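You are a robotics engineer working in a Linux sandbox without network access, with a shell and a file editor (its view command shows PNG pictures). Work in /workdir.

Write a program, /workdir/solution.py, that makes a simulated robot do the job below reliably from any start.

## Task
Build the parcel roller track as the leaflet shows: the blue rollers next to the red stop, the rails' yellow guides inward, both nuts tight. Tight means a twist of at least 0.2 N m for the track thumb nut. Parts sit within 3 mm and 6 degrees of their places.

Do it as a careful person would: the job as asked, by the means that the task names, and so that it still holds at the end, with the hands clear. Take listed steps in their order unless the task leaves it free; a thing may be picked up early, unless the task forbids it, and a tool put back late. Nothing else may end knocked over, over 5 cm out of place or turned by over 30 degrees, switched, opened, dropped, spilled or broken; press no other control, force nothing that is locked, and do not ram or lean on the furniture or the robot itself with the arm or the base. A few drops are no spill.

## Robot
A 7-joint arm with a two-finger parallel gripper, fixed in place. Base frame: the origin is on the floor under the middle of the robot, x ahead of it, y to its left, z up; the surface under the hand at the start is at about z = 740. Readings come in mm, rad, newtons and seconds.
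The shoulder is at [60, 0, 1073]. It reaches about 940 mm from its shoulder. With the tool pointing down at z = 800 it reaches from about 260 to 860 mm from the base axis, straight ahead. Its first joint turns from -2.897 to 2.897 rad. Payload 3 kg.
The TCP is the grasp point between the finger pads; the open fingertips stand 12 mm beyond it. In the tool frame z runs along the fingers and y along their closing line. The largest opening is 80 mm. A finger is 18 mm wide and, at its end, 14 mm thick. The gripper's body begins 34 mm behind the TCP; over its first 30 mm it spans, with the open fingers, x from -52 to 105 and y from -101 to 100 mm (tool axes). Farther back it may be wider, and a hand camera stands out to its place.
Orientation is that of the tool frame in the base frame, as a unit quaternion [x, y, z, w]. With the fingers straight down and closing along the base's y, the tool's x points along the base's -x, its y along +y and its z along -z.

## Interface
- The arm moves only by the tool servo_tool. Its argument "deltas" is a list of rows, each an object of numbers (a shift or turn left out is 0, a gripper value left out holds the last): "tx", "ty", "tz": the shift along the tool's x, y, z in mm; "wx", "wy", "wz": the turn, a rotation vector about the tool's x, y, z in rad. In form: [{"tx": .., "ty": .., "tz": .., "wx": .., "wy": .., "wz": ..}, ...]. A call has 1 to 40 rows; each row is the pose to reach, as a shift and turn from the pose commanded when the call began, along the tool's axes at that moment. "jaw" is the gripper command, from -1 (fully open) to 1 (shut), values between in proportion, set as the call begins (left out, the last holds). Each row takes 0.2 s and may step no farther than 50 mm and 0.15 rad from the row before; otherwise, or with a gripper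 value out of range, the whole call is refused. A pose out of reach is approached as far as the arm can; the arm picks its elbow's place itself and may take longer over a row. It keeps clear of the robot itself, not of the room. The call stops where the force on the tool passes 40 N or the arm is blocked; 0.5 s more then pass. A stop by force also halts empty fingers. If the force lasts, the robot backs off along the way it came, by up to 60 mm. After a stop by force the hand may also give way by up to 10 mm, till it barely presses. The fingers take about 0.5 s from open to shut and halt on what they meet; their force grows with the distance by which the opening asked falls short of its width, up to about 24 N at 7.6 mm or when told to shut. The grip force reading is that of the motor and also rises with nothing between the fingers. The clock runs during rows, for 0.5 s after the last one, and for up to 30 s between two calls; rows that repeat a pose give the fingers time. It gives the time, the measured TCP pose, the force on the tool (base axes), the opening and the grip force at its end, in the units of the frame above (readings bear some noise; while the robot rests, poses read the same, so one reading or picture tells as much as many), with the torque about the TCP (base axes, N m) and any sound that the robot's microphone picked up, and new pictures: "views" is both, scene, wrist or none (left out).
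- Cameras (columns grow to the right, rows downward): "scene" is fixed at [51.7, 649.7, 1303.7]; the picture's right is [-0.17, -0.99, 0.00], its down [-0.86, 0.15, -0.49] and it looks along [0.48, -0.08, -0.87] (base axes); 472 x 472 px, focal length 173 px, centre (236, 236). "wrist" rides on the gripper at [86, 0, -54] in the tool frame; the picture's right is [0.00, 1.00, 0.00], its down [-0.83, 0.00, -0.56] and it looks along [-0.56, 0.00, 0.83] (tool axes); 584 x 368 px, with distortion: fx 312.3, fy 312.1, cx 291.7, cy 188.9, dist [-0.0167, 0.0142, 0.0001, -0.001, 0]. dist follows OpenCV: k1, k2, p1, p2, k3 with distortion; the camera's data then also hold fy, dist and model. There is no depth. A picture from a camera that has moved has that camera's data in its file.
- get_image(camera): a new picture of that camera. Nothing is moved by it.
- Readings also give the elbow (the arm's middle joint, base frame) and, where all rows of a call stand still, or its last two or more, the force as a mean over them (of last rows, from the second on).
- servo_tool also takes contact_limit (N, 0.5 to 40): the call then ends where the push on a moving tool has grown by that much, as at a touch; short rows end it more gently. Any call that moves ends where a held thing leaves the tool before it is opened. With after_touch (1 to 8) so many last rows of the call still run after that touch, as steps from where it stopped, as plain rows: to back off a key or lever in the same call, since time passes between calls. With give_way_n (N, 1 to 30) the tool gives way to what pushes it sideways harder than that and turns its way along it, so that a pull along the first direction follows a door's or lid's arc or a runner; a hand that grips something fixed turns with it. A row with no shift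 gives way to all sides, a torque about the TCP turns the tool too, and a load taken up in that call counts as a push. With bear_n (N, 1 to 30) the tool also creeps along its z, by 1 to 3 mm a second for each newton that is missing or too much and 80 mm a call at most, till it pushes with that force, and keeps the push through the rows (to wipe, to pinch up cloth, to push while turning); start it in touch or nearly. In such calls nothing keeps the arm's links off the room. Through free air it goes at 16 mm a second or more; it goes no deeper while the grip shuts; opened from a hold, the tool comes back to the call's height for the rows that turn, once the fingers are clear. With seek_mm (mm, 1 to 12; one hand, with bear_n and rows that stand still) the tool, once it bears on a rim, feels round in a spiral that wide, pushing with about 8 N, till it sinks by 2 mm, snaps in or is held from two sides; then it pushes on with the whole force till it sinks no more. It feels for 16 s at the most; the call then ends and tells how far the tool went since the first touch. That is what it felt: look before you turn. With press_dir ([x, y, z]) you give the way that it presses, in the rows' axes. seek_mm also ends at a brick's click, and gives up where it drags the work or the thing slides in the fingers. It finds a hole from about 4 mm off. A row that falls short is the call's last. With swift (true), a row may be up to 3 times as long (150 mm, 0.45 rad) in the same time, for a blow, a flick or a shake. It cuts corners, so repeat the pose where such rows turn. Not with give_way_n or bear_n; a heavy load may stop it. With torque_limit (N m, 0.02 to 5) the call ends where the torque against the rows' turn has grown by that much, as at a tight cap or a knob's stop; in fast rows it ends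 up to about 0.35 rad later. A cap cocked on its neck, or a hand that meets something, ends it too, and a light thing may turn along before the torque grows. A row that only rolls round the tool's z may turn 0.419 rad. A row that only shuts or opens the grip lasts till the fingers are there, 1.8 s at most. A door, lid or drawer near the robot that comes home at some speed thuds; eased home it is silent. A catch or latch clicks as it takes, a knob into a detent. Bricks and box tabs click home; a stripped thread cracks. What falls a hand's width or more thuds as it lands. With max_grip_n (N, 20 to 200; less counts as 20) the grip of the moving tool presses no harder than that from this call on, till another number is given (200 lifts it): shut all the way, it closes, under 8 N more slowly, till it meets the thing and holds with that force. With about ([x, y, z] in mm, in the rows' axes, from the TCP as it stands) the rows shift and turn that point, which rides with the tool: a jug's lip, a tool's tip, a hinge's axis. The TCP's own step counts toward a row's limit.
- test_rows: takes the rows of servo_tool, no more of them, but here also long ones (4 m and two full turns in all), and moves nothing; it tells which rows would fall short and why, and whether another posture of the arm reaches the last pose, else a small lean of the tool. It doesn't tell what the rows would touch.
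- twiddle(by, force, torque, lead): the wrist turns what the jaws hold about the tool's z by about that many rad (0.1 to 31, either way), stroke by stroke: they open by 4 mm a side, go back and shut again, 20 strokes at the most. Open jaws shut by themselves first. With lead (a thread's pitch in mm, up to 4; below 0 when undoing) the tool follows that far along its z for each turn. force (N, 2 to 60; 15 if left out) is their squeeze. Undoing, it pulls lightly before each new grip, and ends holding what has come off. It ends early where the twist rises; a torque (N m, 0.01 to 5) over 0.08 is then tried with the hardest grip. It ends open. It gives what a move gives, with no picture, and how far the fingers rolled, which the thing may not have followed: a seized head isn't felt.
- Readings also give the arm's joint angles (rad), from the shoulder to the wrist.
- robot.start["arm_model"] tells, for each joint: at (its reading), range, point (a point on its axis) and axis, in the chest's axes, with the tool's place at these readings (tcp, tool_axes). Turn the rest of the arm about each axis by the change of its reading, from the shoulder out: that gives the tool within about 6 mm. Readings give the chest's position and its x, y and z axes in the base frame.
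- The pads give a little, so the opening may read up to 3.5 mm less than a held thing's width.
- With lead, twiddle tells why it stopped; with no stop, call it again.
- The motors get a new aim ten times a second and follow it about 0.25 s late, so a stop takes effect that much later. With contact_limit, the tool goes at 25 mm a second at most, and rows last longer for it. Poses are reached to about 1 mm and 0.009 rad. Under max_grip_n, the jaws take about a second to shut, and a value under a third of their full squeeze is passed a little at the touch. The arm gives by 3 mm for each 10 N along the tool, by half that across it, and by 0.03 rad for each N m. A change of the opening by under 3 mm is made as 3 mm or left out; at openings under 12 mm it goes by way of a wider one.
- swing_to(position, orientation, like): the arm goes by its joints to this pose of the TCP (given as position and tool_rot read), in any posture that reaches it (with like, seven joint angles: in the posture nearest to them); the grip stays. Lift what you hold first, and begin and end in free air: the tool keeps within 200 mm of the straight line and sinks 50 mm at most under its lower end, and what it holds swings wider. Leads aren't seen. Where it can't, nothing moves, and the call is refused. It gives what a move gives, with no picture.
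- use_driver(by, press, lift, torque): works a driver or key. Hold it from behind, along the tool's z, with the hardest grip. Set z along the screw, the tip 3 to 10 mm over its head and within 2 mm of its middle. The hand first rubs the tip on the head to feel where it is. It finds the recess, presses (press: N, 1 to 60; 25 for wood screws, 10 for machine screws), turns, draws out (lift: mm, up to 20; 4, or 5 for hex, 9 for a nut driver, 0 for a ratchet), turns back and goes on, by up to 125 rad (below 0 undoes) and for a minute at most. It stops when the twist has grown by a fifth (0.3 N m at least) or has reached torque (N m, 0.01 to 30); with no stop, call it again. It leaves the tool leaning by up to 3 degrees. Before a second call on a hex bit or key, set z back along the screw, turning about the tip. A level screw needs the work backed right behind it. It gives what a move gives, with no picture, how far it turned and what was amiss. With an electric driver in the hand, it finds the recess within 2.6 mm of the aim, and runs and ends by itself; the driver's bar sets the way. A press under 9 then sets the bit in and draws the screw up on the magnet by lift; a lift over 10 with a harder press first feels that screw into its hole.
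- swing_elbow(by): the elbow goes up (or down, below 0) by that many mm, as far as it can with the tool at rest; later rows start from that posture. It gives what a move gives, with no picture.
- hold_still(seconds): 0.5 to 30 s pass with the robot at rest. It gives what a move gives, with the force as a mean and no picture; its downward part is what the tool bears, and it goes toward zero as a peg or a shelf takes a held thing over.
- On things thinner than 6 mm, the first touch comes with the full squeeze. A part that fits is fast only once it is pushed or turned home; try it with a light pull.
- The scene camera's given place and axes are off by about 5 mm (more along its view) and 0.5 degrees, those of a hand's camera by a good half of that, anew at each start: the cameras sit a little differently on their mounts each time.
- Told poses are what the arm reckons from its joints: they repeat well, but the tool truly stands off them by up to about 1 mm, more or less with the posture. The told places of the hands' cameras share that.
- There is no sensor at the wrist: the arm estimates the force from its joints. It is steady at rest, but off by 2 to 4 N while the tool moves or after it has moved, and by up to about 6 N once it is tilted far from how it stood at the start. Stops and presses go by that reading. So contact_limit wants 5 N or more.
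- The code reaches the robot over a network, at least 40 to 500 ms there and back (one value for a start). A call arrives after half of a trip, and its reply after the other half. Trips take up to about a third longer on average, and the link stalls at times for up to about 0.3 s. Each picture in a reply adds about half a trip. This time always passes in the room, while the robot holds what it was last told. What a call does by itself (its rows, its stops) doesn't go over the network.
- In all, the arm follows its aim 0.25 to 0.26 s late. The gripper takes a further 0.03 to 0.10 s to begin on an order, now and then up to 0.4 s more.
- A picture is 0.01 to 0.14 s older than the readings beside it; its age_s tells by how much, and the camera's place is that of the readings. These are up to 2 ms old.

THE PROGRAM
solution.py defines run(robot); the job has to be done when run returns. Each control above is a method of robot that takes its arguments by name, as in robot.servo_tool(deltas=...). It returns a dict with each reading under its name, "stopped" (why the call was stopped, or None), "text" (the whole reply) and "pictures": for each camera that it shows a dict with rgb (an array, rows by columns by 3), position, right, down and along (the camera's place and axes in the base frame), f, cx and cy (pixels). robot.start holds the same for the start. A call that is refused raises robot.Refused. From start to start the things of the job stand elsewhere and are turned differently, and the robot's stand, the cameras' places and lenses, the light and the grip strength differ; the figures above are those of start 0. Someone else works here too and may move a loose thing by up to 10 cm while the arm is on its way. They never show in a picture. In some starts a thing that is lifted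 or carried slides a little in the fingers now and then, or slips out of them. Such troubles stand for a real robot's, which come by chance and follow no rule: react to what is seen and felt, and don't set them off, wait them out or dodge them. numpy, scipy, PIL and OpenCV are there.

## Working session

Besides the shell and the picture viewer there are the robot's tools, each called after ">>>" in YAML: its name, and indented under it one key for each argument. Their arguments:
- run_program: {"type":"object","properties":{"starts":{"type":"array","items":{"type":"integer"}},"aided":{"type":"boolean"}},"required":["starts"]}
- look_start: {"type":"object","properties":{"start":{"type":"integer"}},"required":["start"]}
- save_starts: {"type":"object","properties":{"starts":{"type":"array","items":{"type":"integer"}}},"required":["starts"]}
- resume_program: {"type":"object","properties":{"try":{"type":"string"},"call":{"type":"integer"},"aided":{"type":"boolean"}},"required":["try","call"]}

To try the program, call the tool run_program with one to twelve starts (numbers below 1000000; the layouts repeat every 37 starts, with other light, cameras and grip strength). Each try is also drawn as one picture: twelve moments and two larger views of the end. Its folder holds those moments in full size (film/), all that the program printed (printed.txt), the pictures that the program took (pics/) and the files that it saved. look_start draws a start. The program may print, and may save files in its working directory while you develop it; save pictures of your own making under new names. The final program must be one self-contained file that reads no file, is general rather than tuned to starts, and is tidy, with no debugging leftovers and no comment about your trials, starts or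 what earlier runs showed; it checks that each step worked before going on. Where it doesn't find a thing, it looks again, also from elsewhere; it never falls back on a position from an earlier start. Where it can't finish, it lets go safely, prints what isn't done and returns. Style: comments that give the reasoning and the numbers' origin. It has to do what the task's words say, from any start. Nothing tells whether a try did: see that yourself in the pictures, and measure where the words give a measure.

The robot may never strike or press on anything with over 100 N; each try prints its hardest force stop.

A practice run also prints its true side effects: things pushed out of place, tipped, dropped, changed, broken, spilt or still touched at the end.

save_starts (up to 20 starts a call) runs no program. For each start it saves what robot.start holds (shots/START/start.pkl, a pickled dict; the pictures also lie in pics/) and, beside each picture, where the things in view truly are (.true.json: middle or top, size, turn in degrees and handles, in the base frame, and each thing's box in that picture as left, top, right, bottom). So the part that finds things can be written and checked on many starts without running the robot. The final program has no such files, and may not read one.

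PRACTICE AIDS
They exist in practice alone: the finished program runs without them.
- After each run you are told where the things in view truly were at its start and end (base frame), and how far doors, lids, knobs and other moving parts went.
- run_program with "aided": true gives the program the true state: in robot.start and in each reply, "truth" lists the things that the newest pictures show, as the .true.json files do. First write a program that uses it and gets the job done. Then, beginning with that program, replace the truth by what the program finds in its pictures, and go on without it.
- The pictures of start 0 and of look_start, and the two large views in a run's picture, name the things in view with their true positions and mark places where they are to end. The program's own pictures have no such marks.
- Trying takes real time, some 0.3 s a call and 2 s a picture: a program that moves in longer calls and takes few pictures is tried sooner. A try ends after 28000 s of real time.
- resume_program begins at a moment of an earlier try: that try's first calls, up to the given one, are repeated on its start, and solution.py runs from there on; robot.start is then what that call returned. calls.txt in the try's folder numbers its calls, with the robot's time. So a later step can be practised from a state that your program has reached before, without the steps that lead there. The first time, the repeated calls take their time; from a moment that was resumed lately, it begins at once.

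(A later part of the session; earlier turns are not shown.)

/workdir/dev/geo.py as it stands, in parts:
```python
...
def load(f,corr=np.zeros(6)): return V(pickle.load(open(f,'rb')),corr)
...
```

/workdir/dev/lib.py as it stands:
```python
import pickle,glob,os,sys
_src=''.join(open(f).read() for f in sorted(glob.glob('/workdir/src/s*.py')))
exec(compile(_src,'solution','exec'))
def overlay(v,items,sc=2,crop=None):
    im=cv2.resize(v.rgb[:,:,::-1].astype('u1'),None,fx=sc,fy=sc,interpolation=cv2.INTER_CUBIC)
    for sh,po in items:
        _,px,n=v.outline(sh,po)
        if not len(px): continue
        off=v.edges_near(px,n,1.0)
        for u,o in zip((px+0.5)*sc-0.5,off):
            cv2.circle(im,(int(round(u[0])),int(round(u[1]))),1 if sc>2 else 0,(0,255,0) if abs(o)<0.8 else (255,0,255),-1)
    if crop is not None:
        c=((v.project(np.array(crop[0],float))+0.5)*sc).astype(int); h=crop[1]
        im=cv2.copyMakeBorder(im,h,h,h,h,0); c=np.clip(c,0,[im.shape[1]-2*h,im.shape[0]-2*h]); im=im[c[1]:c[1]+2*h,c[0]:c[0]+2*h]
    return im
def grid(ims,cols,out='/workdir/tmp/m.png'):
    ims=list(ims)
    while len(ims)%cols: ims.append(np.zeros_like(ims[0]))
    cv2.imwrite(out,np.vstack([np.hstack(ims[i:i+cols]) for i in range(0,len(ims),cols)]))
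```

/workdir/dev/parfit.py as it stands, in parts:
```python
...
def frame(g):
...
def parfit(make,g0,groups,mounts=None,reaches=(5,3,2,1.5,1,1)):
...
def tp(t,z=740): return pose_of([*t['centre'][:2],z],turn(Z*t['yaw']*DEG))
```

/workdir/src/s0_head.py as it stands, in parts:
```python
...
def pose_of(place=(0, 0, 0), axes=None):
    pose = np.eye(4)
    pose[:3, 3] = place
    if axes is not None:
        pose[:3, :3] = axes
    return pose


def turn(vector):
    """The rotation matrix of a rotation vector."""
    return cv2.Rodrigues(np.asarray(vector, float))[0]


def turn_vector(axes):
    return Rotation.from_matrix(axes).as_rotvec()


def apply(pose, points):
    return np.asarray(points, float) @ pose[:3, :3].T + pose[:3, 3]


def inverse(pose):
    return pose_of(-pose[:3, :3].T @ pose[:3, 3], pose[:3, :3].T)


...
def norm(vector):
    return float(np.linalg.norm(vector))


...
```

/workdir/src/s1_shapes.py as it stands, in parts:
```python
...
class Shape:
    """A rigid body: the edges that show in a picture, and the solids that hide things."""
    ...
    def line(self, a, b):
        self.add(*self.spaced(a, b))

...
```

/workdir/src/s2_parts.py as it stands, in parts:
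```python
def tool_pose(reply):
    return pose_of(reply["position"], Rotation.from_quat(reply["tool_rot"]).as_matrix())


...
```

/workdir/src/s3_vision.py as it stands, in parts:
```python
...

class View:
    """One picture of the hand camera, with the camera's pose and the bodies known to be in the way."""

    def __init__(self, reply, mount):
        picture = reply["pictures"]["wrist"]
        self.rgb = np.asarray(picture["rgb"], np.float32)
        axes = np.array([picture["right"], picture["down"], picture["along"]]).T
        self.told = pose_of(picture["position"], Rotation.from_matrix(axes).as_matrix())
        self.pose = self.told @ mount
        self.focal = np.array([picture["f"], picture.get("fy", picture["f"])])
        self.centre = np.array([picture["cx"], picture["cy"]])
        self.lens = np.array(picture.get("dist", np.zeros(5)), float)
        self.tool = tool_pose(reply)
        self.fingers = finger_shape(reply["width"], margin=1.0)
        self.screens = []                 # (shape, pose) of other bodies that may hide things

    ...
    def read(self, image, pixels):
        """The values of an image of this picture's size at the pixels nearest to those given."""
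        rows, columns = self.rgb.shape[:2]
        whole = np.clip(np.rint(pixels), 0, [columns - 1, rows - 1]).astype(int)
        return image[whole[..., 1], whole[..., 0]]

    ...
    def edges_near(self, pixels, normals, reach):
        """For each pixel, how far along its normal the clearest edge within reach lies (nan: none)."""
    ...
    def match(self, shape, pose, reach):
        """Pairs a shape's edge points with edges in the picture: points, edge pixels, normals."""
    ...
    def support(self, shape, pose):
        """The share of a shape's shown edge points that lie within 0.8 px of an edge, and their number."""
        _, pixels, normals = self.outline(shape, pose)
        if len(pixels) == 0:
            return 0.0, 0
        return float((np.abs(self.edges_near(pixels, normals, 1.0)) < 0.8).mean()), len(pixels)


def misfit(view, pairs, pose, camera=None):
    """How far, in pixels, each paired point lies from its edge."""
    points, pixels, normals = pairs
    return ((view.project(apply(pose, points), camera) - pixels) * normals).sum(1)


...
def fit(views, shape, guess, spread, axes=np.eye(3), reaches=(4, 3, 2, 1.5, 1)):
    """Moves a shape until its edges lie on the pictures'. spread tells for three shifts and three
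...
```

```bash
cd /workdir; grep -ho '"foot_top_z": \[[0-9.]*' shots/*/pics/*.true.json | sort | uniq -c; cat > tmp/q.py <<'E'
exec(open('dev/parfit.py').read())
M=[pickle.load(open('tmp/mounts.pkl','rb'))[s] for s in S]
ims=[]
for nm,full,make,g0,free in (('block','bearing block',block,[10,6,20.5,5.3,3,17,12],[1,1,0,0,0,1]),('stop','red end stop',stop,[7,30,62],[1,1,0,0,0,1]),('nut','track thumb nut',nut,[8,18,13,31],[1,1,0,0,0,0]),('rail','guide rail',rail,[135,-25,-21,9,3,21,3.6,125],[1,1,0,0,0,1]),('roller','steel roller',roller,[13,51,2.5,69.5],[1,1,1,0,0,1])):
    groups=[]
    for s,m in zip(S,M):
        rs=[r for n,r in R[s] if n==nm]
        if not rs: continue
        ts=[t for n,r in R[s] for t in r['truth'] if t['name']==full]
        t=min(ts[::-1],key=lambda t:norm(np.array(t['centre'][:2])-rs[0]['position'][:2]))
        p=tp(t)
        if nm=='rail': p=p@pose_of([0,8,0])
        if nm=='roller': p=tp(t,759)@pose_of(axes=turn(X*np.pi/2))
        vs=[View(r,m) for r in rs if nm!='block' or any(q['centre']==t['centre'] for q in r['truth'])]
        if vs: groups.append((vs,p,free))
    g,P,_=parfit(make,g0,groups,reaches=(3,3,2,1.5,1,1))
    print([(p[:3,3]-gr[1][:3,3]).round(1).tolist() for p,gr in zip(P,groups)])
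    for k in (0,1): ims.append(overlay(groups[k][0][k],[(make(g),P[k])],4 if nm in('block','nut') else 2,(P[k][:3,3]+Z*(30 if nm=='stop' else 12),170)))
v=View(R[5][3][1],M[1]); im=cv2.resize(v.rgb[270:,400:536,::-1].astype('u1'),None,fx=5,fy=5,interpolation=cv2.INTER_CUBIC); im=(255*(im/255.)**0.6).astype('u1')[:340]
grid(ims+[im[:,:340],im[:,340:]],4)
E
rm tmp/m.png; time python3 tmp/q.py
```

```text
    814 "foot_top_z": [740.0
    370 "foot_top_z": [746.0
block [10.07, 6.01, 20.31, 5.16, 3.38, 16.92, 12.16] med 0.24
[[0.6, -0.5, 0.0], [-0.5, 0.1, 0.0], [0.3, -0.7, 0.0]]
stop [6.96, 29.91, 60.11] med 0.15
[[0.1, -0.2, 0.0], [-0.2, 0.1, 0.0], [0.4, -1.0, 0.0]]
nut [9.33, 18.94, 13.76, 28.57] med 0.33
[[0.8, -0.8, 0.0], [0.0, 0.3, 0.0], [0.8, -0.5, 0.0]]Traceback (most recent call last):
  File "/workdir/tmp/q.py", line 10, in <module>
    t=min(ts[::-1],key=lambda t:norm(np.array(t['centre'][:2])-rs[0]['position'][:2]))
ValueError: min() iterable argument is empty

real	0m2.334s
user	0m4.273s
sys	0m0.148s
```

View /workdir/tmp/m.png

```text
The path /workdir/tmp/m.png does not exist. Please provide a valid path.
```

```bash
cd /workdir; sed -i 's/^        t=min(ts/        if not ts: continue\n        t=min(ts/; s/\[10,6,20.5,5.3,3,17,12\]/[10,6,20,5.2,3.3,16.8,12]/; s/\[7,30,62\]/[7,30,60]/; s/\[8,18,13,31\]/[8.5,18,13.5,30]/' tmp/q.py; python3 tmp/q.py
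```

```text
block [10.07, 6.01, 20.31, 5.16, 3.38, 16.92, 12.16] med 0.24
[[0.6, -0.5, 0.0], [-0.5, 0.1, 0.0], [0.3, -0.7, 0.0]]
stop [6.96, 29.91, 60.11] med 0.16
[[0.1, -0.2, 0.0], [-0.2, 0.1, 0.0], [0.4, -1.0, 0.0]]
nut [9.33, 18.98, 13.78, 28.54] med 0.33
[[0.8, -0.8, 0.0], [0.0, 0.3, 0.0], [0.8, -0.5, 0.0]]
rail [134.94, -24.88, -21.08, 9.0, 2.01, 19.55, 3.59, 124.96] med 0.24
[[0.3, -0.4, 0.0], [0.5, 0.1, 0.0], [0.6, -0.9, 0.0]]
roller [12.99, 49.96, 2.92, 68.83] med 0.24
[[0.4, -0.2, -1.4], [1.0, -0.4, -1.7], [0.3, -0.5, -2.1], [-1.4, -0.2, -2.2]]
```

View /workdir/tmp/m.png

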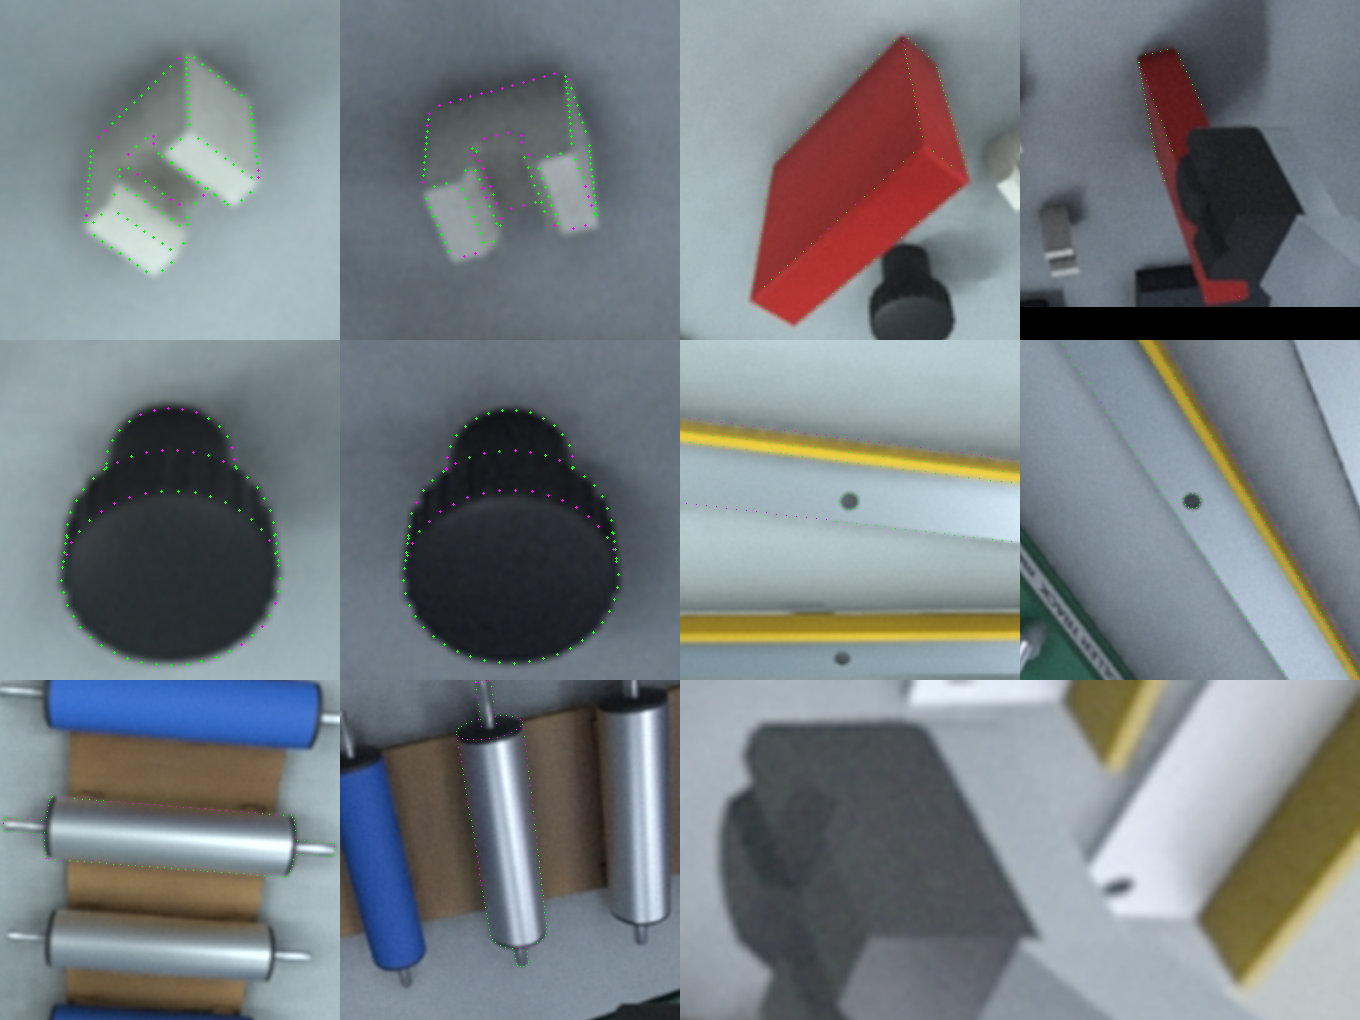

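```bash
cd /workdir; cat > tmp/q.py <<'E'
exec(open('dev/parfit.py').read())
M=pickle.load(open('tmp/mounts.pkl','rb'))
def pads(g,w):
    x,y,z0,z1=g; s=Shape(1.2)
    for k in(-1,1):
        a,b=k*(w/2+2),k*(w/2+y)
        s.line((x,b,z0),(x,b,z1)); s.line((x,a,z1),(x,b,z1))
    return s
D=[(s,r) for s in S for n,r in R[s][:8]]+[(0,pickle.load(open(f'runs/007_start0/j{k}.pkl','rb'))) for k in range(1,6)]
vs=[View(r,M[s]) for s,r in D]
for v in vs: v.fingers=Shape(1)
g=np.array([9,9,-4.5,11.])
for reach in(3,2,1,1):
    obs=[]
    for v,(s,r) in zip(vs,D):
        P=pads(g,r['width']); pts,pix,n=v.match(P,v.tool,reach); obs.append((pts,pix,n))
    def res(d):
        out=[]
        for v,(pts,pix,n) in zip(vs,obs):
            q=pts+np.c_[np.full(len(pts),d[0]),np.sign(pts[:,1])*d[1],np.full(len(pts),d[2])]
            out.append(misfit(v,(q,pix,n),v.tool))
        return np.concatenate(out)
    r=least_squares(res,np.zeros(3),loss='cauchy',f_scale=.4); g+=r.x[[0,1,2,2]]; print(g.round(2),np.median(abs(r.fun)).round(2))
for v,(s,r) in list(zip(vs,D))[::3]:
    p=fit([v],pads(g,r['width']),v.tool,[3,3,3,0,0,0],reaches=(3,2,1)); print(s,r['width'],(inverse(v.tool)@p)[:3,3].round(2),v.support(pads(g,r['width']),p))
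E
python3 tmp/q.py
```

```text
[10.52  8.18 -5.57  9.93] 1.25
[10.69  8.13 -5.7   9.8 ] 0.99
[10.75  8.12 -5.81  9.69] 0.56
[10.84  8.1  -5.89  9.61] 0.58
0 80.1 [-0.06 -0.66  0.16] (1.0, 32)
0 80.1 [0.2  0.55 0.38] (0.9375, 32)
0 80.1 [-0.52 -0.6   0.33] (1.0, 32)
5 80.0 [-0.44 -0.26 -0.56] (1.0, 32)
5 80.0 [ 0.54 -0.12 -0.21] (1.0, 32)
5 80.0 [ 0.1   0.64 -0.38] (0.59375, 32)
7 80.0 [ 0.17 -0.25  0.66] (0.75, 32)
7 80.0 [ 0.67 -0.53  0.46] (1.0, 32)
10 80.0 [ 0.44  0.47 -1.18] (0.75, 32)
10 80.0 [-0.37  0.69  0.33] (1.0, 32)
10 80.0 [0.99 0.08 0.47] (1.0, 32)
0 39.9 [-0.66 -0.11  0.52] (0.625, 32)
0 3.9 [ 2.16 -0.24 -1.8 ] (0.6875, 32)
```

```bash
cd /workdir; cat > tmp/q.py <<'E'
exec(open('dev/parfit.py').read())
for s in (0,10):
  for n,r in R[s][:8]:
    v=View(r,np.eye(4)); c=inverse(v.tool)@v.told
    im=v.rgb.mean(2)
    e=v.edges_near(np.array([[455.,280],[460,280],[140,280],[145,280]]),np.array([[0,1.]]*4),4)
    print(s,c[:3,3].round(2),(turn_vector(c[:3,:3])/DEG).round(2),r['tool_rot'],e.round(2))
print(r['pictures']['wrist']['position'],r['pictures']['wrist']['right'])
E
python3 tmp/q.py
```

```text
0 [ 86.51  -1.02 -53.32] [-26.91 -26.73  86.97] [-0.394, 0.91, -0.052, -0.119] [ 1.22 -1.48 -0.43 -0.24]
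0 [ 86.98  -0.73 -53.77] [-26.77 -26.72  87.  ] [-0.399, 0.917, -0.001, -0.001] [ 0.06  0.93 -0.48 -0.16]
0 [ 86.96  -0.15 -53.2 ] [-26.97 -26.81  87.  ] [0.719, -0.695, 0.0, 0.0] [ 0.62 -0.66 -0.49 -0.19]
0 [ 86.79   0.46 -52.9 ] [-26.87 -26.88  87.01] [0.931, -0.366, 0.001, -0.001] [ 0.19  0.43 -0.25 -0.15]
0 [ 86.76   0.67 -52.96] [-26.84 -26.91  87.01] [1.0, 0.02, 0.002, 0.001] [ 0.41 -0.68 -0.45 -0.26]
0 [ 8.707e+01 -4.000e-02 -5.322e+01] [-26.95 -26.88  87.05] [0.715, -0.694, 0.06, 0.065] [ 1.05 -1.34 -0.39 -0.24]
0 [ 85.98  -0.81 -53.33] [-26.81 -26.67  87.08] [-0.019, 1.0, 0.003, 0.003] [-0.51 -1.31 -0.31 -0.14]
0 [ 85.28  -0.45 -53.33] [-26.81 -26.65  87.17] [0.283, 0.959, -0.002, -0.001] [ 0.73  0.27 -0.3  -0.15]
10 [ 86.75   0.4  -53.19] [-26.81 -26.69  87.09] [-0.279, 0.952, -0.038, -0.121] [-0.87  1.52  0.82  0.7 ]
10 [ 86.81   0.43 -53.82] [-26.72 -26.79  87.14] [-0.285, 0.959, 0.001, -0.005] [ 1.43 -0.69  0.52  0.17]
10 [ 86.15   0.16 -53.75] [-26.79 -26.65  87.1 ] [-0.629, 0.777, -0.002, 0.002] [-0.01  0.19  1.43 -0.33]
10 [ 85.59   0.4  -53.65] [-26.81 -26.74  87.15] [0.88, -0.476, -0.001, 0.0] [-0.8  -0.92 -1.69  0.  ]
10 [ 85.44   0.34 -53.53] [-26.85 -26.79  87.11] [0.994, -0.107, 0.001, 0.0] [ 0.44  0.03 -0.99  0.65]
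10 [ 86.     0.54 -53.67] [-26.82 -26.7   87.15] [-0.628, 0.773, -0.056, -0.066] [0.6  0.46 1.09 2.57]
10 [ 86.96  -0.14 -53.46] [-26.79 -26.81  87.12] [0.104, 0.995, 0.001, -0.003] [-0.74 -1.71 -0.27 -1.56]
10 [ 86.75  -0.5  -53.78] [-26.72 -26.86  87.03] [0.4, 0.917, -0.002, -0.001] [-3.45 -0.84  2.   -2.22]
[287.6 694.2 950.9] [ 0.7327  0.6806 -0.0061]
```

```bash
cd /workdir; cat > tmp/q.py <<'E'
exec(open('dev/parfit.py').read())
for s in (0,10):
  vs=[View(r,np.eye(4)) for n,r in R[s]]
  A=np.vstack([np.c_[v.tool[:3,:3],np.eye(3)[:,:2]] for v in vs[:8]]); b=np.concatenate([v.told[:3,3]-v.tool[:3,3] for v in vs[:8]])
  x=np.linalg.lstsq(A,b,rcond=None)[0]; print(x.round(2))
  Rm=Rotation.from_matrix([v.tool[:3,:3].T@v.told[:3,:3] for v in vs]).mean().as_matrix()
  for v in vs[::2]:
    print(s,v.tool[:3,3].round(),(v.told[:3,3]-apply(v.tool,x[:3])).round(1),(turn_vector(v.told[:3,:3]@(v.tool[:3,:3]@Rm).T)/DEG).round(2))
G=[141.5,88,53.4,64,11.15,7.15,129.5,10.4,34.5,26,8.3,31.2,4]
for mode in 'ABC':
  for s in S:
    t=[t for t in R[s][0][1]['truth'] if t['name']=='track frame'][0]
    vs=[View(r,np.eye(4)) for n,r in R[s] if n=='frame']
    Rm=Rotation.from_matrix([v.tool[:3,:3].T@v.told[:3,:3] for v in vs]).mean().as_matrix()
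    for v in vs:
        if mode=='B': v.told=v.tool@pose_of([86,0,-54],Rm)
        if mode=='C': v.told=pose_of(v.tool[:3,3],v.told[:3,:3]@Rm.T)@pose_of([86,0,-54],Rm)
    g,P,M=parfit(lambda g:frame(np.r_[g,G[1:]]),G[:1],[(vs,tp(t),[1,1,0,0,0,1])],True,reaches=(6,5,3,2,1.5,1,1))
    for v in vs: v.pose=v.told@M[0]
    d=np.array([(fit([v],frame(G),P[0],[3,3,3,0,0,.02],reaches=(1.5,1))[:3,3]-P[0][:3,3]) for v in vs])
    print('   ',mode,s,(P[0][:3,3]-tp(t)[:3,3]).round(2),d.std(0).round(2))
E
python3 tmp/q.py
```

```text
[ 8.623e+01  2.000e-02 -5.329e+01  3.000e-01 -8.200e-01]
0 [330. 548. 978.] [ 0.6 -0.9  0.1] [0.06 0.05 0.09]
0 [351. 533. 898.] [ 0.2 -0.7 -0.1] [0.09 0.06 0.06]
0 [387. 571. 897.] [ 0.6 -0.6 -0.3] [0.08 0.07 0.01]
0 [313. 568. 897.] [ 0.3 -0.8  0. ] [0.05 0.11 0.01]
0 [453. 304. 918.] [ 0.4 -0.9 -0.1] [0.03 0.04 0.08]
0 [514. 424. 919.] [ 0.1 -0.6  0. ] [-0.02  0.03 -0.05]
0 [184. 444. 918.] [ 0.1 -0.7  0.1] [ 0.07  0.01 -0.04]
0 [ 94. 694. 930.] [ 0.3 -0.8 -0.4] [0.05 0.01 0.01]
0 [116. 719. 846.] [ 0.1 -0.6  0.2] [ 0.1   0.13 -0.05]
0 [128. 710. 846.] [ 0.2 -0.9 -0. ] [ 0.08 -0.02 -0.04]
0 [164. 485. 839.] [ 0.6 -0.7 -0.1] [0.04 0.08 0.07]
0 [164. 484. 839.] [ 0.5 -0.6 -0.1] [ 0.09  0.12 -0.03]
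0 [513. 339. 857.] [ 0.3 -0.6  0.2] [ 0.    0.02 -0.01]
0 [527. 331. 858.] [ 0.1 -0.8  0.1] [ 0.    0.05 -0.03]
0 [574. 361. 844.] [ 0.1 -0.6 -0.1] [ 0.01  0.07 -0.03]
0 [588. 352. 843.] [ 0.4 -0.9 -0. ] [0.08 0.03 0.03]
0 [301. 283. 838.] [ 0.3 -0.8  0.1] [ 0.04  0.07 -0.01]
0 [315. 276. 838.] [ 0.3 -0.6 -0.2] [ 0.12  0.01 -0.02]
[ 8.615e+01 -9.000e-02 -5.363e+01 -6.900e-01  8.000e-02]
10 [348. 586. 978.] [-0.8  0.  -0.3] [0.05 0.05 0.04]
10 [365. 567. 898.] [-0.3  0.   0.1] [-0.05  0.08  0.06]
10 [409. 595. 898.] [-0.8 -0.3 -0.1] [-0.01  0.07  0.01]
10 [335. 611. 898.] [-0.8  0.1 -0.2] [-0.03 -0.04 -0.01]
10 [454. 304. 919.] [-0.5  0.1  0. ] [-0.01  0.03 -0.08]
10 [514. 424. 920.] [-0.8  0.2 -0.1] [-0.03 -0.02  0.04]
10 [184. 444. 917.] [-0.7  0.3 -0.1] [-0.06 -0.02  0.  ]
10 [ 94. 693. 927.] [-0.7 -0.1 -0.4] [-0.02 -0.1  -0.01]
10 [ 53. 736. 846.] [-0.6  0.3 -0.2] [-0.1   0.01 -0.05]
10 [ 67. 729. 847.] [-1.   0.3 -0.1] [-0.07 -0.01 -0.05]
10 [322. 269. 836.] [-0.5  0.4 -0.1] [ 0.03 -0.07 -0.02]
10 [335. 260. 838.] [-0.3 -0.1 -0.2] [ 0.06 -0.    0.1 ]
<lambda> [141.73] med 0.18
    A 0 [ 0.08 -0.02  0.  ] [0.19 0.2  0.16]
<lambda> [141.62] med 0.17
    A 5 [0.56 0.17 0.  ] [0.09 0.1  0.25]
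<lambda> [141.57] med 0.14
    A 7 [ 0.25 -0.58  0.  ] [0.08 0.11 0.1 ]
<lambda> [141.41] med 0.2
    A 10 [-1.26  0.26  0.  ] [0.17 0.21 0.09]
<lambda> [141.66] med 0.2
    B 0 [0.06 0.34 0.  ] [0.11 0.23 0.04]
<lambda> [141.51] med 0.19
    B 5 [-0.16 -0.44  0.  ] [0.15 0.21 0.17]
<lambda> [141.44] med 0.26
    B 7 [-0.12  0.16  0.  ] [0.16 0.26 0.21]
<lambda> [141.42] med 0.16
    B 10 [-0.44  0.43  0.  ] [0.16 0.2  0.12]
<lambda> [141.74] med 0.15
    C 0 [-0.14  0.58  0.  ] [0.09 0.14 0.11]
<lambda> [141.62] med 0.16
    C 5 [-0.09 -0.17  0.  ] [0.09 0.13 0.18]
<lambda> [141.52] med 0.17
    C 7 [-0.29  0.11  0.  ] [0.12 0.2  0.17]
<lambda> [141.33] med 0.15
    C 10 [-0.54  0.26  0.  ] [0.14 0.22 0.14]
```

```bash
cd /workdir; python3 - <<'E'
s=open('src/s3_vision.py').read()
s=s.replace('''        axes = np.array([picture["right"], picture["down"], picture["along"]]).T
        self.told = pose_of(picture["position"], Rotation.from_matrix(axes).as_matrix())
        self.pose = self.told @ mount
''','''        self.tool = tool_pose(reply)
        self.pose = self.tool @ mount     # from the tool's pose, so that the arm's own error cancels
''').replace('''        self.tool = tool_pose(reply)
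        self.fingers''','''        self.fingers''')
s=s.replace('''class View:''','''def told_mount(reply):
    """The hand camera's pose in the tool frame, as the robot tells it."""
    picture = reply["pictures"]["wrist"]
    axes = Rotation.from_matrix(np.array([picture["right"], picture["down"], picture["along"]]).T)
    return inverse(tool_pose(reply)) @ pose_of(picture["position"], axes.as_matrix())


class View:''')
open('src/s3_vision.py','w').write(s)
E
cat > tmp/q.py <<'E'
exec(open('dev/parfit.py').read())
G=[141.5,88,53.4,64,11.15,7.15,129.5,10.4,34.5,26,8.3,31.2,4]
M={}
for s in S:
    t=[t for t in R[s][0][1]['truth'] if t['name']=='track frame'][0]
    m0=told_mount(R[s][0][1])
    vs=[View(r,m0) for n,r in R[s] if n=='frame']
    for v in vs: v.told=v.pose
    g,P,m=parfit(lambda g:frame(np.r_[g,G[1:]]),G[:1],[(vs,tp(t),[1,1,0,0,0,1])],True,reaches=(6,5,3,2,1.5,1,1))
    M[s]=m0@m[0]; print(M[s][:3,3].round(2))
pickle.dump(M,open('tmp/mounts.pkl','wb'))
def pads(g,w):
    x,y,z0,z1=g; s=Shape(1.2)
    for k in(-1,1):
        a,b=k*(w/2+2),k*(w/2+y)
        s.line((x,b,z0),(x,b,z1)); s.line((x,a,z1),(x,b,z1))
    return s
D=[(s,r) for s in S for n,r in R[s][:8]]+[(0,pickle.load(open(f'runs/007_start0/j{k}.pkl','rb'))) for k in range(1,6)]
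vs=[View(r,M[s]) for s,r in D]
for v in vs: v.fingers=Shape(1)
g=np.array([9,9,-4.5,11.])
for reach in(4,3,2,1,1):
    obs=[]
    for v,(s,r) in zip(vs,D):
        P=pads(g,r['width']); pts,pix,n=v.match(P,v.tool,reach); obs.append((pts,pix,n))
    def res(d):
        out=[]
        for v,(pts,pix,n) in zip(vs,obs):
            q=pts+np.c_[np.full(len(pts),d[0]),np.sign(pts[:,1])*d[1],np.full(len(pts),d[2])]
            out.append(misfit(v,(q,pix,n),v.tool))
        return np.concatenate(out)
    r=least_squares(res,np.zeros(3),loss='cauchy',f_scale=.4); g+=r.x[[0,1,2,2]]; print(g.round(2),np.median(abs(r.fun)).round(2))
for v,(s,r) in list(zip(vs,D))[::3]+list(zip(vs,D))[-5:]:
    p=fit([v],pads(g,r['width']),v.tool,[3,3,3,0,0,0],reaches=(3,2,1)); print(s,r['width'],(inverse(v.tool)@p)[:3,3].round(2),v.support(pads(g,r['width']),p))
E
python3 tmp/q.py
```

```text
<lambda> [141.66] med 0.2
[ 85.77  -0.68 -51.03]
<lambda> [141.51] med 0.2
[ 8.745e+01 -4.000e-02 -5.371e+01]
<lambda> [141.44] med 0.26
[ 83.12  -0.25 -47.35]
<lambda> [141.42] med 0.16
[ 82.8   -2.   -52.22]
[ 9.6   8.97 -4.26 11.24] 0.43
[ 9.57  8.98 -4.23 11.27] 0.43
[ 9.58  8.98 -4.23 11.27] 0.42
[ 9.6   8.93 -4.22 11.28] 0.29
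[ 9.59  8.93 -4.21 11.29] 0.27
0 80.1 [ 0.3   0.31 -0.22] (1.0, 34)
0 80.1 [ 0.35  0.29 -0.27] (1.0, 34)
0 80.1 [ 0.27  0.33 -0.23] (1.0, 34)
5 80.0 [ 0.4   0.28 -0.96] (1.0, 34)
5 80.0 [ 0.37  0.32 -0.82] (0.9705882352941176, 34)
5 80.0 [ 0.4   0.28 -0.94] (1.0, 34)
7 80.0 [ 0.27 -0.02 -0.19] (0.9705882352941176, 34)
7 80.0 [ 0.26 -0.02 -0.16] (1.0, 34)
10 80.0 [-0.   -0.02 -0.03] (1.0, 34)
10 80.0 [-0.09  0.05  0.01] (0.9117647058823529, 34)
10 80.0 [-0.06  0.03  0.02] (0.9117647058823529, 34)
0 39.9 [ 0.88  0.31 -0.75] (1.0, 34)
0 3.9 [ 2.66  0.28 -2.19] (1.0, 34)
0 60.0 [ 0.48  0.33 -0.29] (0.9705882352941176, 34)
0 39.9 [ 0.88  0.31 -0.75] (1.0, 34)
0 12.0 [ 1.63  0.29 -1.36] (1.0, 34)
0 8.1 [ 1.66  0.29 -1.38] (1.0, 34)
0 3.9 [ 2.66  0.28 -2.19] (1.0, 34)
```

```bash
cd /workdir && ls -la . src dev tmp runs | head -120 && cat src/s0_head.py src/s1_shapes.py src/s2_parts.py
```

```text
.:
total 40
drwxr-xr-x  9 agent agent 4096 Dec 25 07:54 .
drwxr-xr-x 22 root  root  4096 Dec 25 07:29 ..
drwxr-xr-x  2 agent agent 4096 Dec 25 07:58 dev
drwxr-xr-x  2 agent agent 4096 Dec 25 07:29 pics
drwxr-xr-x 12 agent agent 4096 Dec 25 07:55 runs
drwxr-xr-x 39 agent agent 4096 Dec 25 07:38 shots
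-rw-r--r--  1 agent agent 2904 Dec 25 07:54 solution.py
drwxr-xr-x  2 agent agent 4096 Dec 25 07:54 src
drwxr-xr-x  3 agent agent 4096 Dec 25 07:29 start0
drwxr-xr-x  2 agent agent 4096 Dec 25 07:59 tmp

dev:
total 32
drwxr-xr-x 2 agent agent 4096 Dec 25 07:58 .
drwxr-xr-x 9 agent agent 4096 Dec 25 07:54 ..
-rw-r--r-- 1 agent agent 1436 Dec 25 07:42 base.py
-rw-r--r-- 1 agent agent 1468 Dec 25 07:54 base2.py
-rw-r--r-- 1 agent agent 4264 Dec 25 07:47 geo.py
-rw-r--r-- 1 agent agent 1028 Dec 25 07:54 lib.py
-rw-r--r-- 1 agent agent 3614 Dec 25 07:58 parfit.py

runs:
total 48
drwxr-xr-x 12 agent agent 4096 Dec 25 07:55 .
drwxr-xr-x  9 agent agent 4096 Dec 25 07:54 ..
drwxr-xr-x  3 agent agent 4096 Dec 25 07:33 002_start1
drwxr-xr-x  4 agent agent 4096 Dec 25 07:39 004_start0
drwxr-xr-x  4 agent agent 4096 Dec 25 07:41 005_start0
drwxr-xr-x  4 agent agent 4096 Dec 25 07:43 006_start0
drwxr-xr-x  4 agent agent 4096 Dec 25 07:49 007_start0
drwxr-xr-x  4 agent agent 4096 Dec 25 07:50 008_start1
drwxr-xr-x  4 agent agent 4096 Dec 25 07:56 009_start0
drwxr-xr-x  4 agent agent 4096 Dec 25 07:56 009_start10
drwxr-xr-x  4 agent agent 4096 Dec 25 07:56 009_start5
drwxr-xr-x  4 agent agent 4096 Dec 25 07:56 009_start7

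src:
total 32
drwxr-xr-x 2 agent agent 4096 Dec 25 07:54 .
drwxr-xr-x 9 agent agent 4096 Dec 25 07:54 ..
-rw-r--r-- 1 agent agent 2390 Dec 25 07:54 s0_head.py
-rw-r--r-- 1 agent agent 5336 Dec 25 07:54 s1_shapes.py
-rw-r--r-- 1 agent agent  617 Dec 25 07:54 s2_parts.py
-rw-r--r-- 1 agent agent 7874 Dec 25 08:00 s3_vision.py

tmp:
total 20504
drwxr-xr-x 2 agent agent    4096 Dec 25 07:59 .
drwxr-xr-x 9 agent agent    4096 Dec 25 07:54 ..
-rw-r--r-- 1 agent agent     208 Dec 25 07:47 corr0.npy
-rw-r--r-- 1 agent agent 1279836 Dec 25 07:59 m.png
-rw-r--r-- 1 agent agent 2013260 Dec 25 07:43 m2.png
-rw-r--r-- 1 agent agent     605 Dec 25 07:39 mont.py
-rw-r--r-- 1 agent agent     770 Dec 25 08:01 mounts.pkl
-rw-r--r-- 1 agent agent    1632 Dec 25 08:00 q.py
-rw-r--r-- 1 agent agent 4275953 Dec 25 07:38 s2.png
-rw-r--r-- 1 agent agent    1310 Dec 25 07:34 sheet.py
-rw-r--r-- 1 agent agent    1093 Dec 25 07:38 sheet2.py
-rw-r--r-- 1 agent agent 4282856 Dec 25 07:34 sheet_scene_0.png
-rw-r--r-- 1 agent agent 2896043 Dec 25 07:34 sheet_scene_12.png
-rw-r--r-- 1 agent agent 3585403 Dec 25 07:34 sheet_wrist_0.png
-rw-r--r-- 1 agent agent 2616647 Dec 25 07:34 sheet_wrist_12.png
"""Builds the parcel roller track in the order of its leaflet.

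    1     the frame stands on the table
    2, 3  five bearing blocks into the far wall, five into the wall with the label
    4, 5  three steel rollers, then two blue ones at the end with the socket
    6     the red stop into its socket
    7     two rails onto the pins, their yellow guides inward
    8     two thumb nuts onto the studs, tight

Everything is found with the hand camera, by fitting the edges of a model of
each part to the picture. Lengths are in mm, angles in rad. A pose is a 4 x 4
matrix that takes a part's own coordinates to the robot's base frame.
"""
from functools import cached_property
from itertools import product

import cv2
import numpy as np
from scipy.ndimage import gaussian_filter1d
from scipy.optimize import least_squares
from scipy.spatial.transform import Rotation

X, Y, Z = np.eye(3)
DEG = np.pi / 180


# ---------------------------------------------------------------- poses

def pose_of(place=(0, 0, 0), axes=None):
    pose = np.eye(4)
    pose[:3, 3] = place
    if axes is not None:
        pose[:3, :3] = axes
    return pose


def turn(vector):
    """The rotation matrix of a rotation vector."""
    return cv2.Rodrigues(np.asarray(vector, float))[0]


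def turn_vector(axes):
    return Rotation.from_matrix(axes).as_rotvec()


def apply(pose, points):
    return np.asarray(points, float) @ pose[:3, :3].T + pose[:3, 3]


def inverse(pose):
    return pose_of(-pose[:3, :3].T @ pose[:3, 3], pose[:3, :3].T)


def shifted(pose, by):
    return pose_of(pose[:3, 3] + by, pose[:3, :3])


def nudged(pose, twist, axes=np.eye(3)):
    """The pose shifted by twist[:3] and turned on the spot by twist[3:], along the given axes."""
    return pose_of(pose[:3, 3] + axes @ twist[:3], turn(axes @ twist[3:]) @ pose[:3, :3])


def norm(vector):
    return float(np.linalg.norm(vector))


def unit(vectors):
    return vectors / np.maximum(np.linalg.norm(vectors, axis=-1, keepdims=True), 1e-9)


def heading(vector):
    return float(np.arctan2(vector[1], vector[0]))


def level(angle):
    """The level unit vector with this heading."""
    return np.array([np.cos(angle), np.sin(angle), 0.0])


def wrapped(angle, period=2 * np.pi):
    return (angle + period / 2) % period - period / 2


def angle_between(a, b):
    return float(np.arccos(np.clip(unit(a) @ unit(b), -1, 1)))


# ---------------------------------------------------------------- shapes

class Shape:
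    """A rigid body: the edges that show in a picture, and the solids that hide things."""

    def __init__(self, step):
        self.step = step                  # spacing of the sample points on its edges
        self.points = np.zeros((0, 3))
        self.tangents = np.zeros((0, 3))
        self.boxes = []                   # (low corner, high corner)
        self.drums = []                   # (middle, radius, half length), all along z

    def spaced(self, a, b):
        """Points along a straight edge, short of its corners, and their direction."""
        a, b = np.array(a, float), np.array(b, float)
        count = max(1, round(norm(b - a) / self.step) - 1)
        share = np.arange(1, count + 1)[:, None] / (count + 1)
        return a + share * (b - a), np.tile(unit(b - a), (count, 1))

    def add(self, points, tangents):
        self.points = np.vstack([self.points, points])
        self.tangents = np.vstack([self.tangents, tangents])

    def line(self, a, b):
        self.add(*self.spaced(a, b))

    def loop(self, corners):
        for a, b in zip(corners, corners[1:] + corners[:1]):
            self.line(a, b)

    def rectangle(self, x, y, z):
        self.loop([(x[0], y[0], z), (x[1], y[0], z), (x[1], y[1], z), (x[0], y[1], z)])

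    def circle(self, middle, radius):
        count = max(12, round(2 * np.pi * radius / self.step))
        spokes = np.array([level(2 * np.pi * k / count) for k in range(count)])
        self.add(middle + radius * spokes, np.cross(Z, spokes))

    def solid(self, x, y, z):
        self.boxes.append(tuple(np.sort(np.array([x, y, z], float), axis=1).T))

    def box(self, x, y, z):
        self.solid(x, y, z)
        for height in z:
            self.rectangle(x, y, height)
        for corner in product(x, y):
            self.line((*corner, z[0]), (*corner, z[1]))

    def drum(self, radius, z):
        self.drums.append((Z * np.mean(z), radius, abs(z[1] - z[0]) / 2))
        for height in z:
            self.circle(Z * height, radius)

    def hides(self, points, eye):
        """Which points lie behind this body as seen from eye (all in its own coordinates)."""
        skin = 0.15                       # so that a body does not hide its own surface
        ray = eye - points
        ray[np.abs(ray) < 1e-9] = 1e-9
        hidden = np.zeros(len(points), bool)
        for low, high in self.boxes:
            a, b = (low + skin - points) / ray, (high - skin - points) / ray
            enter, leave = np.minimum(a, b).max(1), np.maximum(a, b).min(1)
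            hidden |= np.maximum(enter, 0) < np.minimum(leave, 1)
        for middle, radius, half in self.drums:
            start = points - middle
            square = (ray[:, :2] ** 2).sum(1)
            nearest = -(start[:, :2] * ray[:, :2]).sum(1) / square
            inside = nearest ** 2 - ((start[:, :2] ** 2).sum(1) - (radius - skin) ** 2) / square
            chord = np.sqrt(np.maximum(inside, 0))
            a, b = (skin - half - start[:, 2]) / ray[:, 2], (half - skin - start[:, 2]) / ray[:, 2]
            enter = np.maximum(nearest - chord, np.minimum(a, b))
            leave = np.minimum(nearest + chord, np.maximum(a, b))
            hidden |= np.maximum(enter, 0) < np.minimum(leave, 1)
        return hidden

    def outline(self, eye):
        """The edge points and directions that show from eye, with the drums' contours."""
        pieces = [(self.points, self.tangents)]
        for middle, radius, half in self.drums:
            away = norm((eye - middle)[:2])
            if away > radius:
                for side in (-1, 1):
                    rim = middle + radius * level(heading(eye - middle) + side * np.arccos(radius / away))
                    pieces.append(self.spaced(rim - half * Z, rim + half * Z))
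        points, tangents = (np.vstack(part) for part in zip(*pieces))
        seen = ~self.hides(points, eye)
        return points[seen], tangents[seen]

    @cached_property
    def skin(self):
        """Points all over the solids, at most 4 mm apart, for working out clearances."""
        def spread(low, high):
            return np.linspace(low, high, int(np.ceil((high - low) / 4)) + 1)
        points = []
        for low, high in self.boxes:
            grid = np.array(list(product(*map(spread, low, high))))
            points.append(grid[(np.isclose(grid, low) | np.isclose(grid, high)).any(1)])
        for middle, radius, half in self.drums:
            rim = np.array([level(a) for a in spread(0, 2 * np.pi * radius) / radius]) * radius
            points += [middle + rim + Z * z for z in spread(-half, half)]
            points += [middle + rim * share + Z * z for share in (0.3, 0.65) for z in (-half, half)]
        return np.vstack(points)

    def distance(self, points):
        """How far each point is from the solids; below zero inside them."""
        gaps = [np.maximum(low - points, points - high) for low, high in self.boxes]
        gaps += [np.c_[np.hypot(*(points - middle)[:, :2].T) - radius, np.abs(points[:, 2] - middle[2]) - half]
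                 for middle, radius, half in self.drums]
        return np.min([np.linalg.norm(np.maximum(gap, 0), axis=1) + np.minimum(gap.max(1), 0)
                       for gap in gaps], axis=0)


def tool_pose(reply):
    return pose_of(reply["position"], Rotation.from_quat(reply["tool_rot"]).as_matrix())


def finger_shape(opening, margin=0.0):
    """Both fingers in the tool frame: 18 wide and 14 thick at the pads, then flaring to 27."""
    shape = Shape(4)
    for side in (-1, 1):
        for inner, outer, z in ((0, 14, (-6, 12)), (8, 19, (-12, -6)), (11, 24, (-18, -12)), (13, 27, (-34, -18))):
            shape.solid((-9 - margin, 9 + margin),
                        side * (opening / 2 + np.array([inner - margin, outer + margin])),
                        (z[0], z[1] + margin))
    return shape
```

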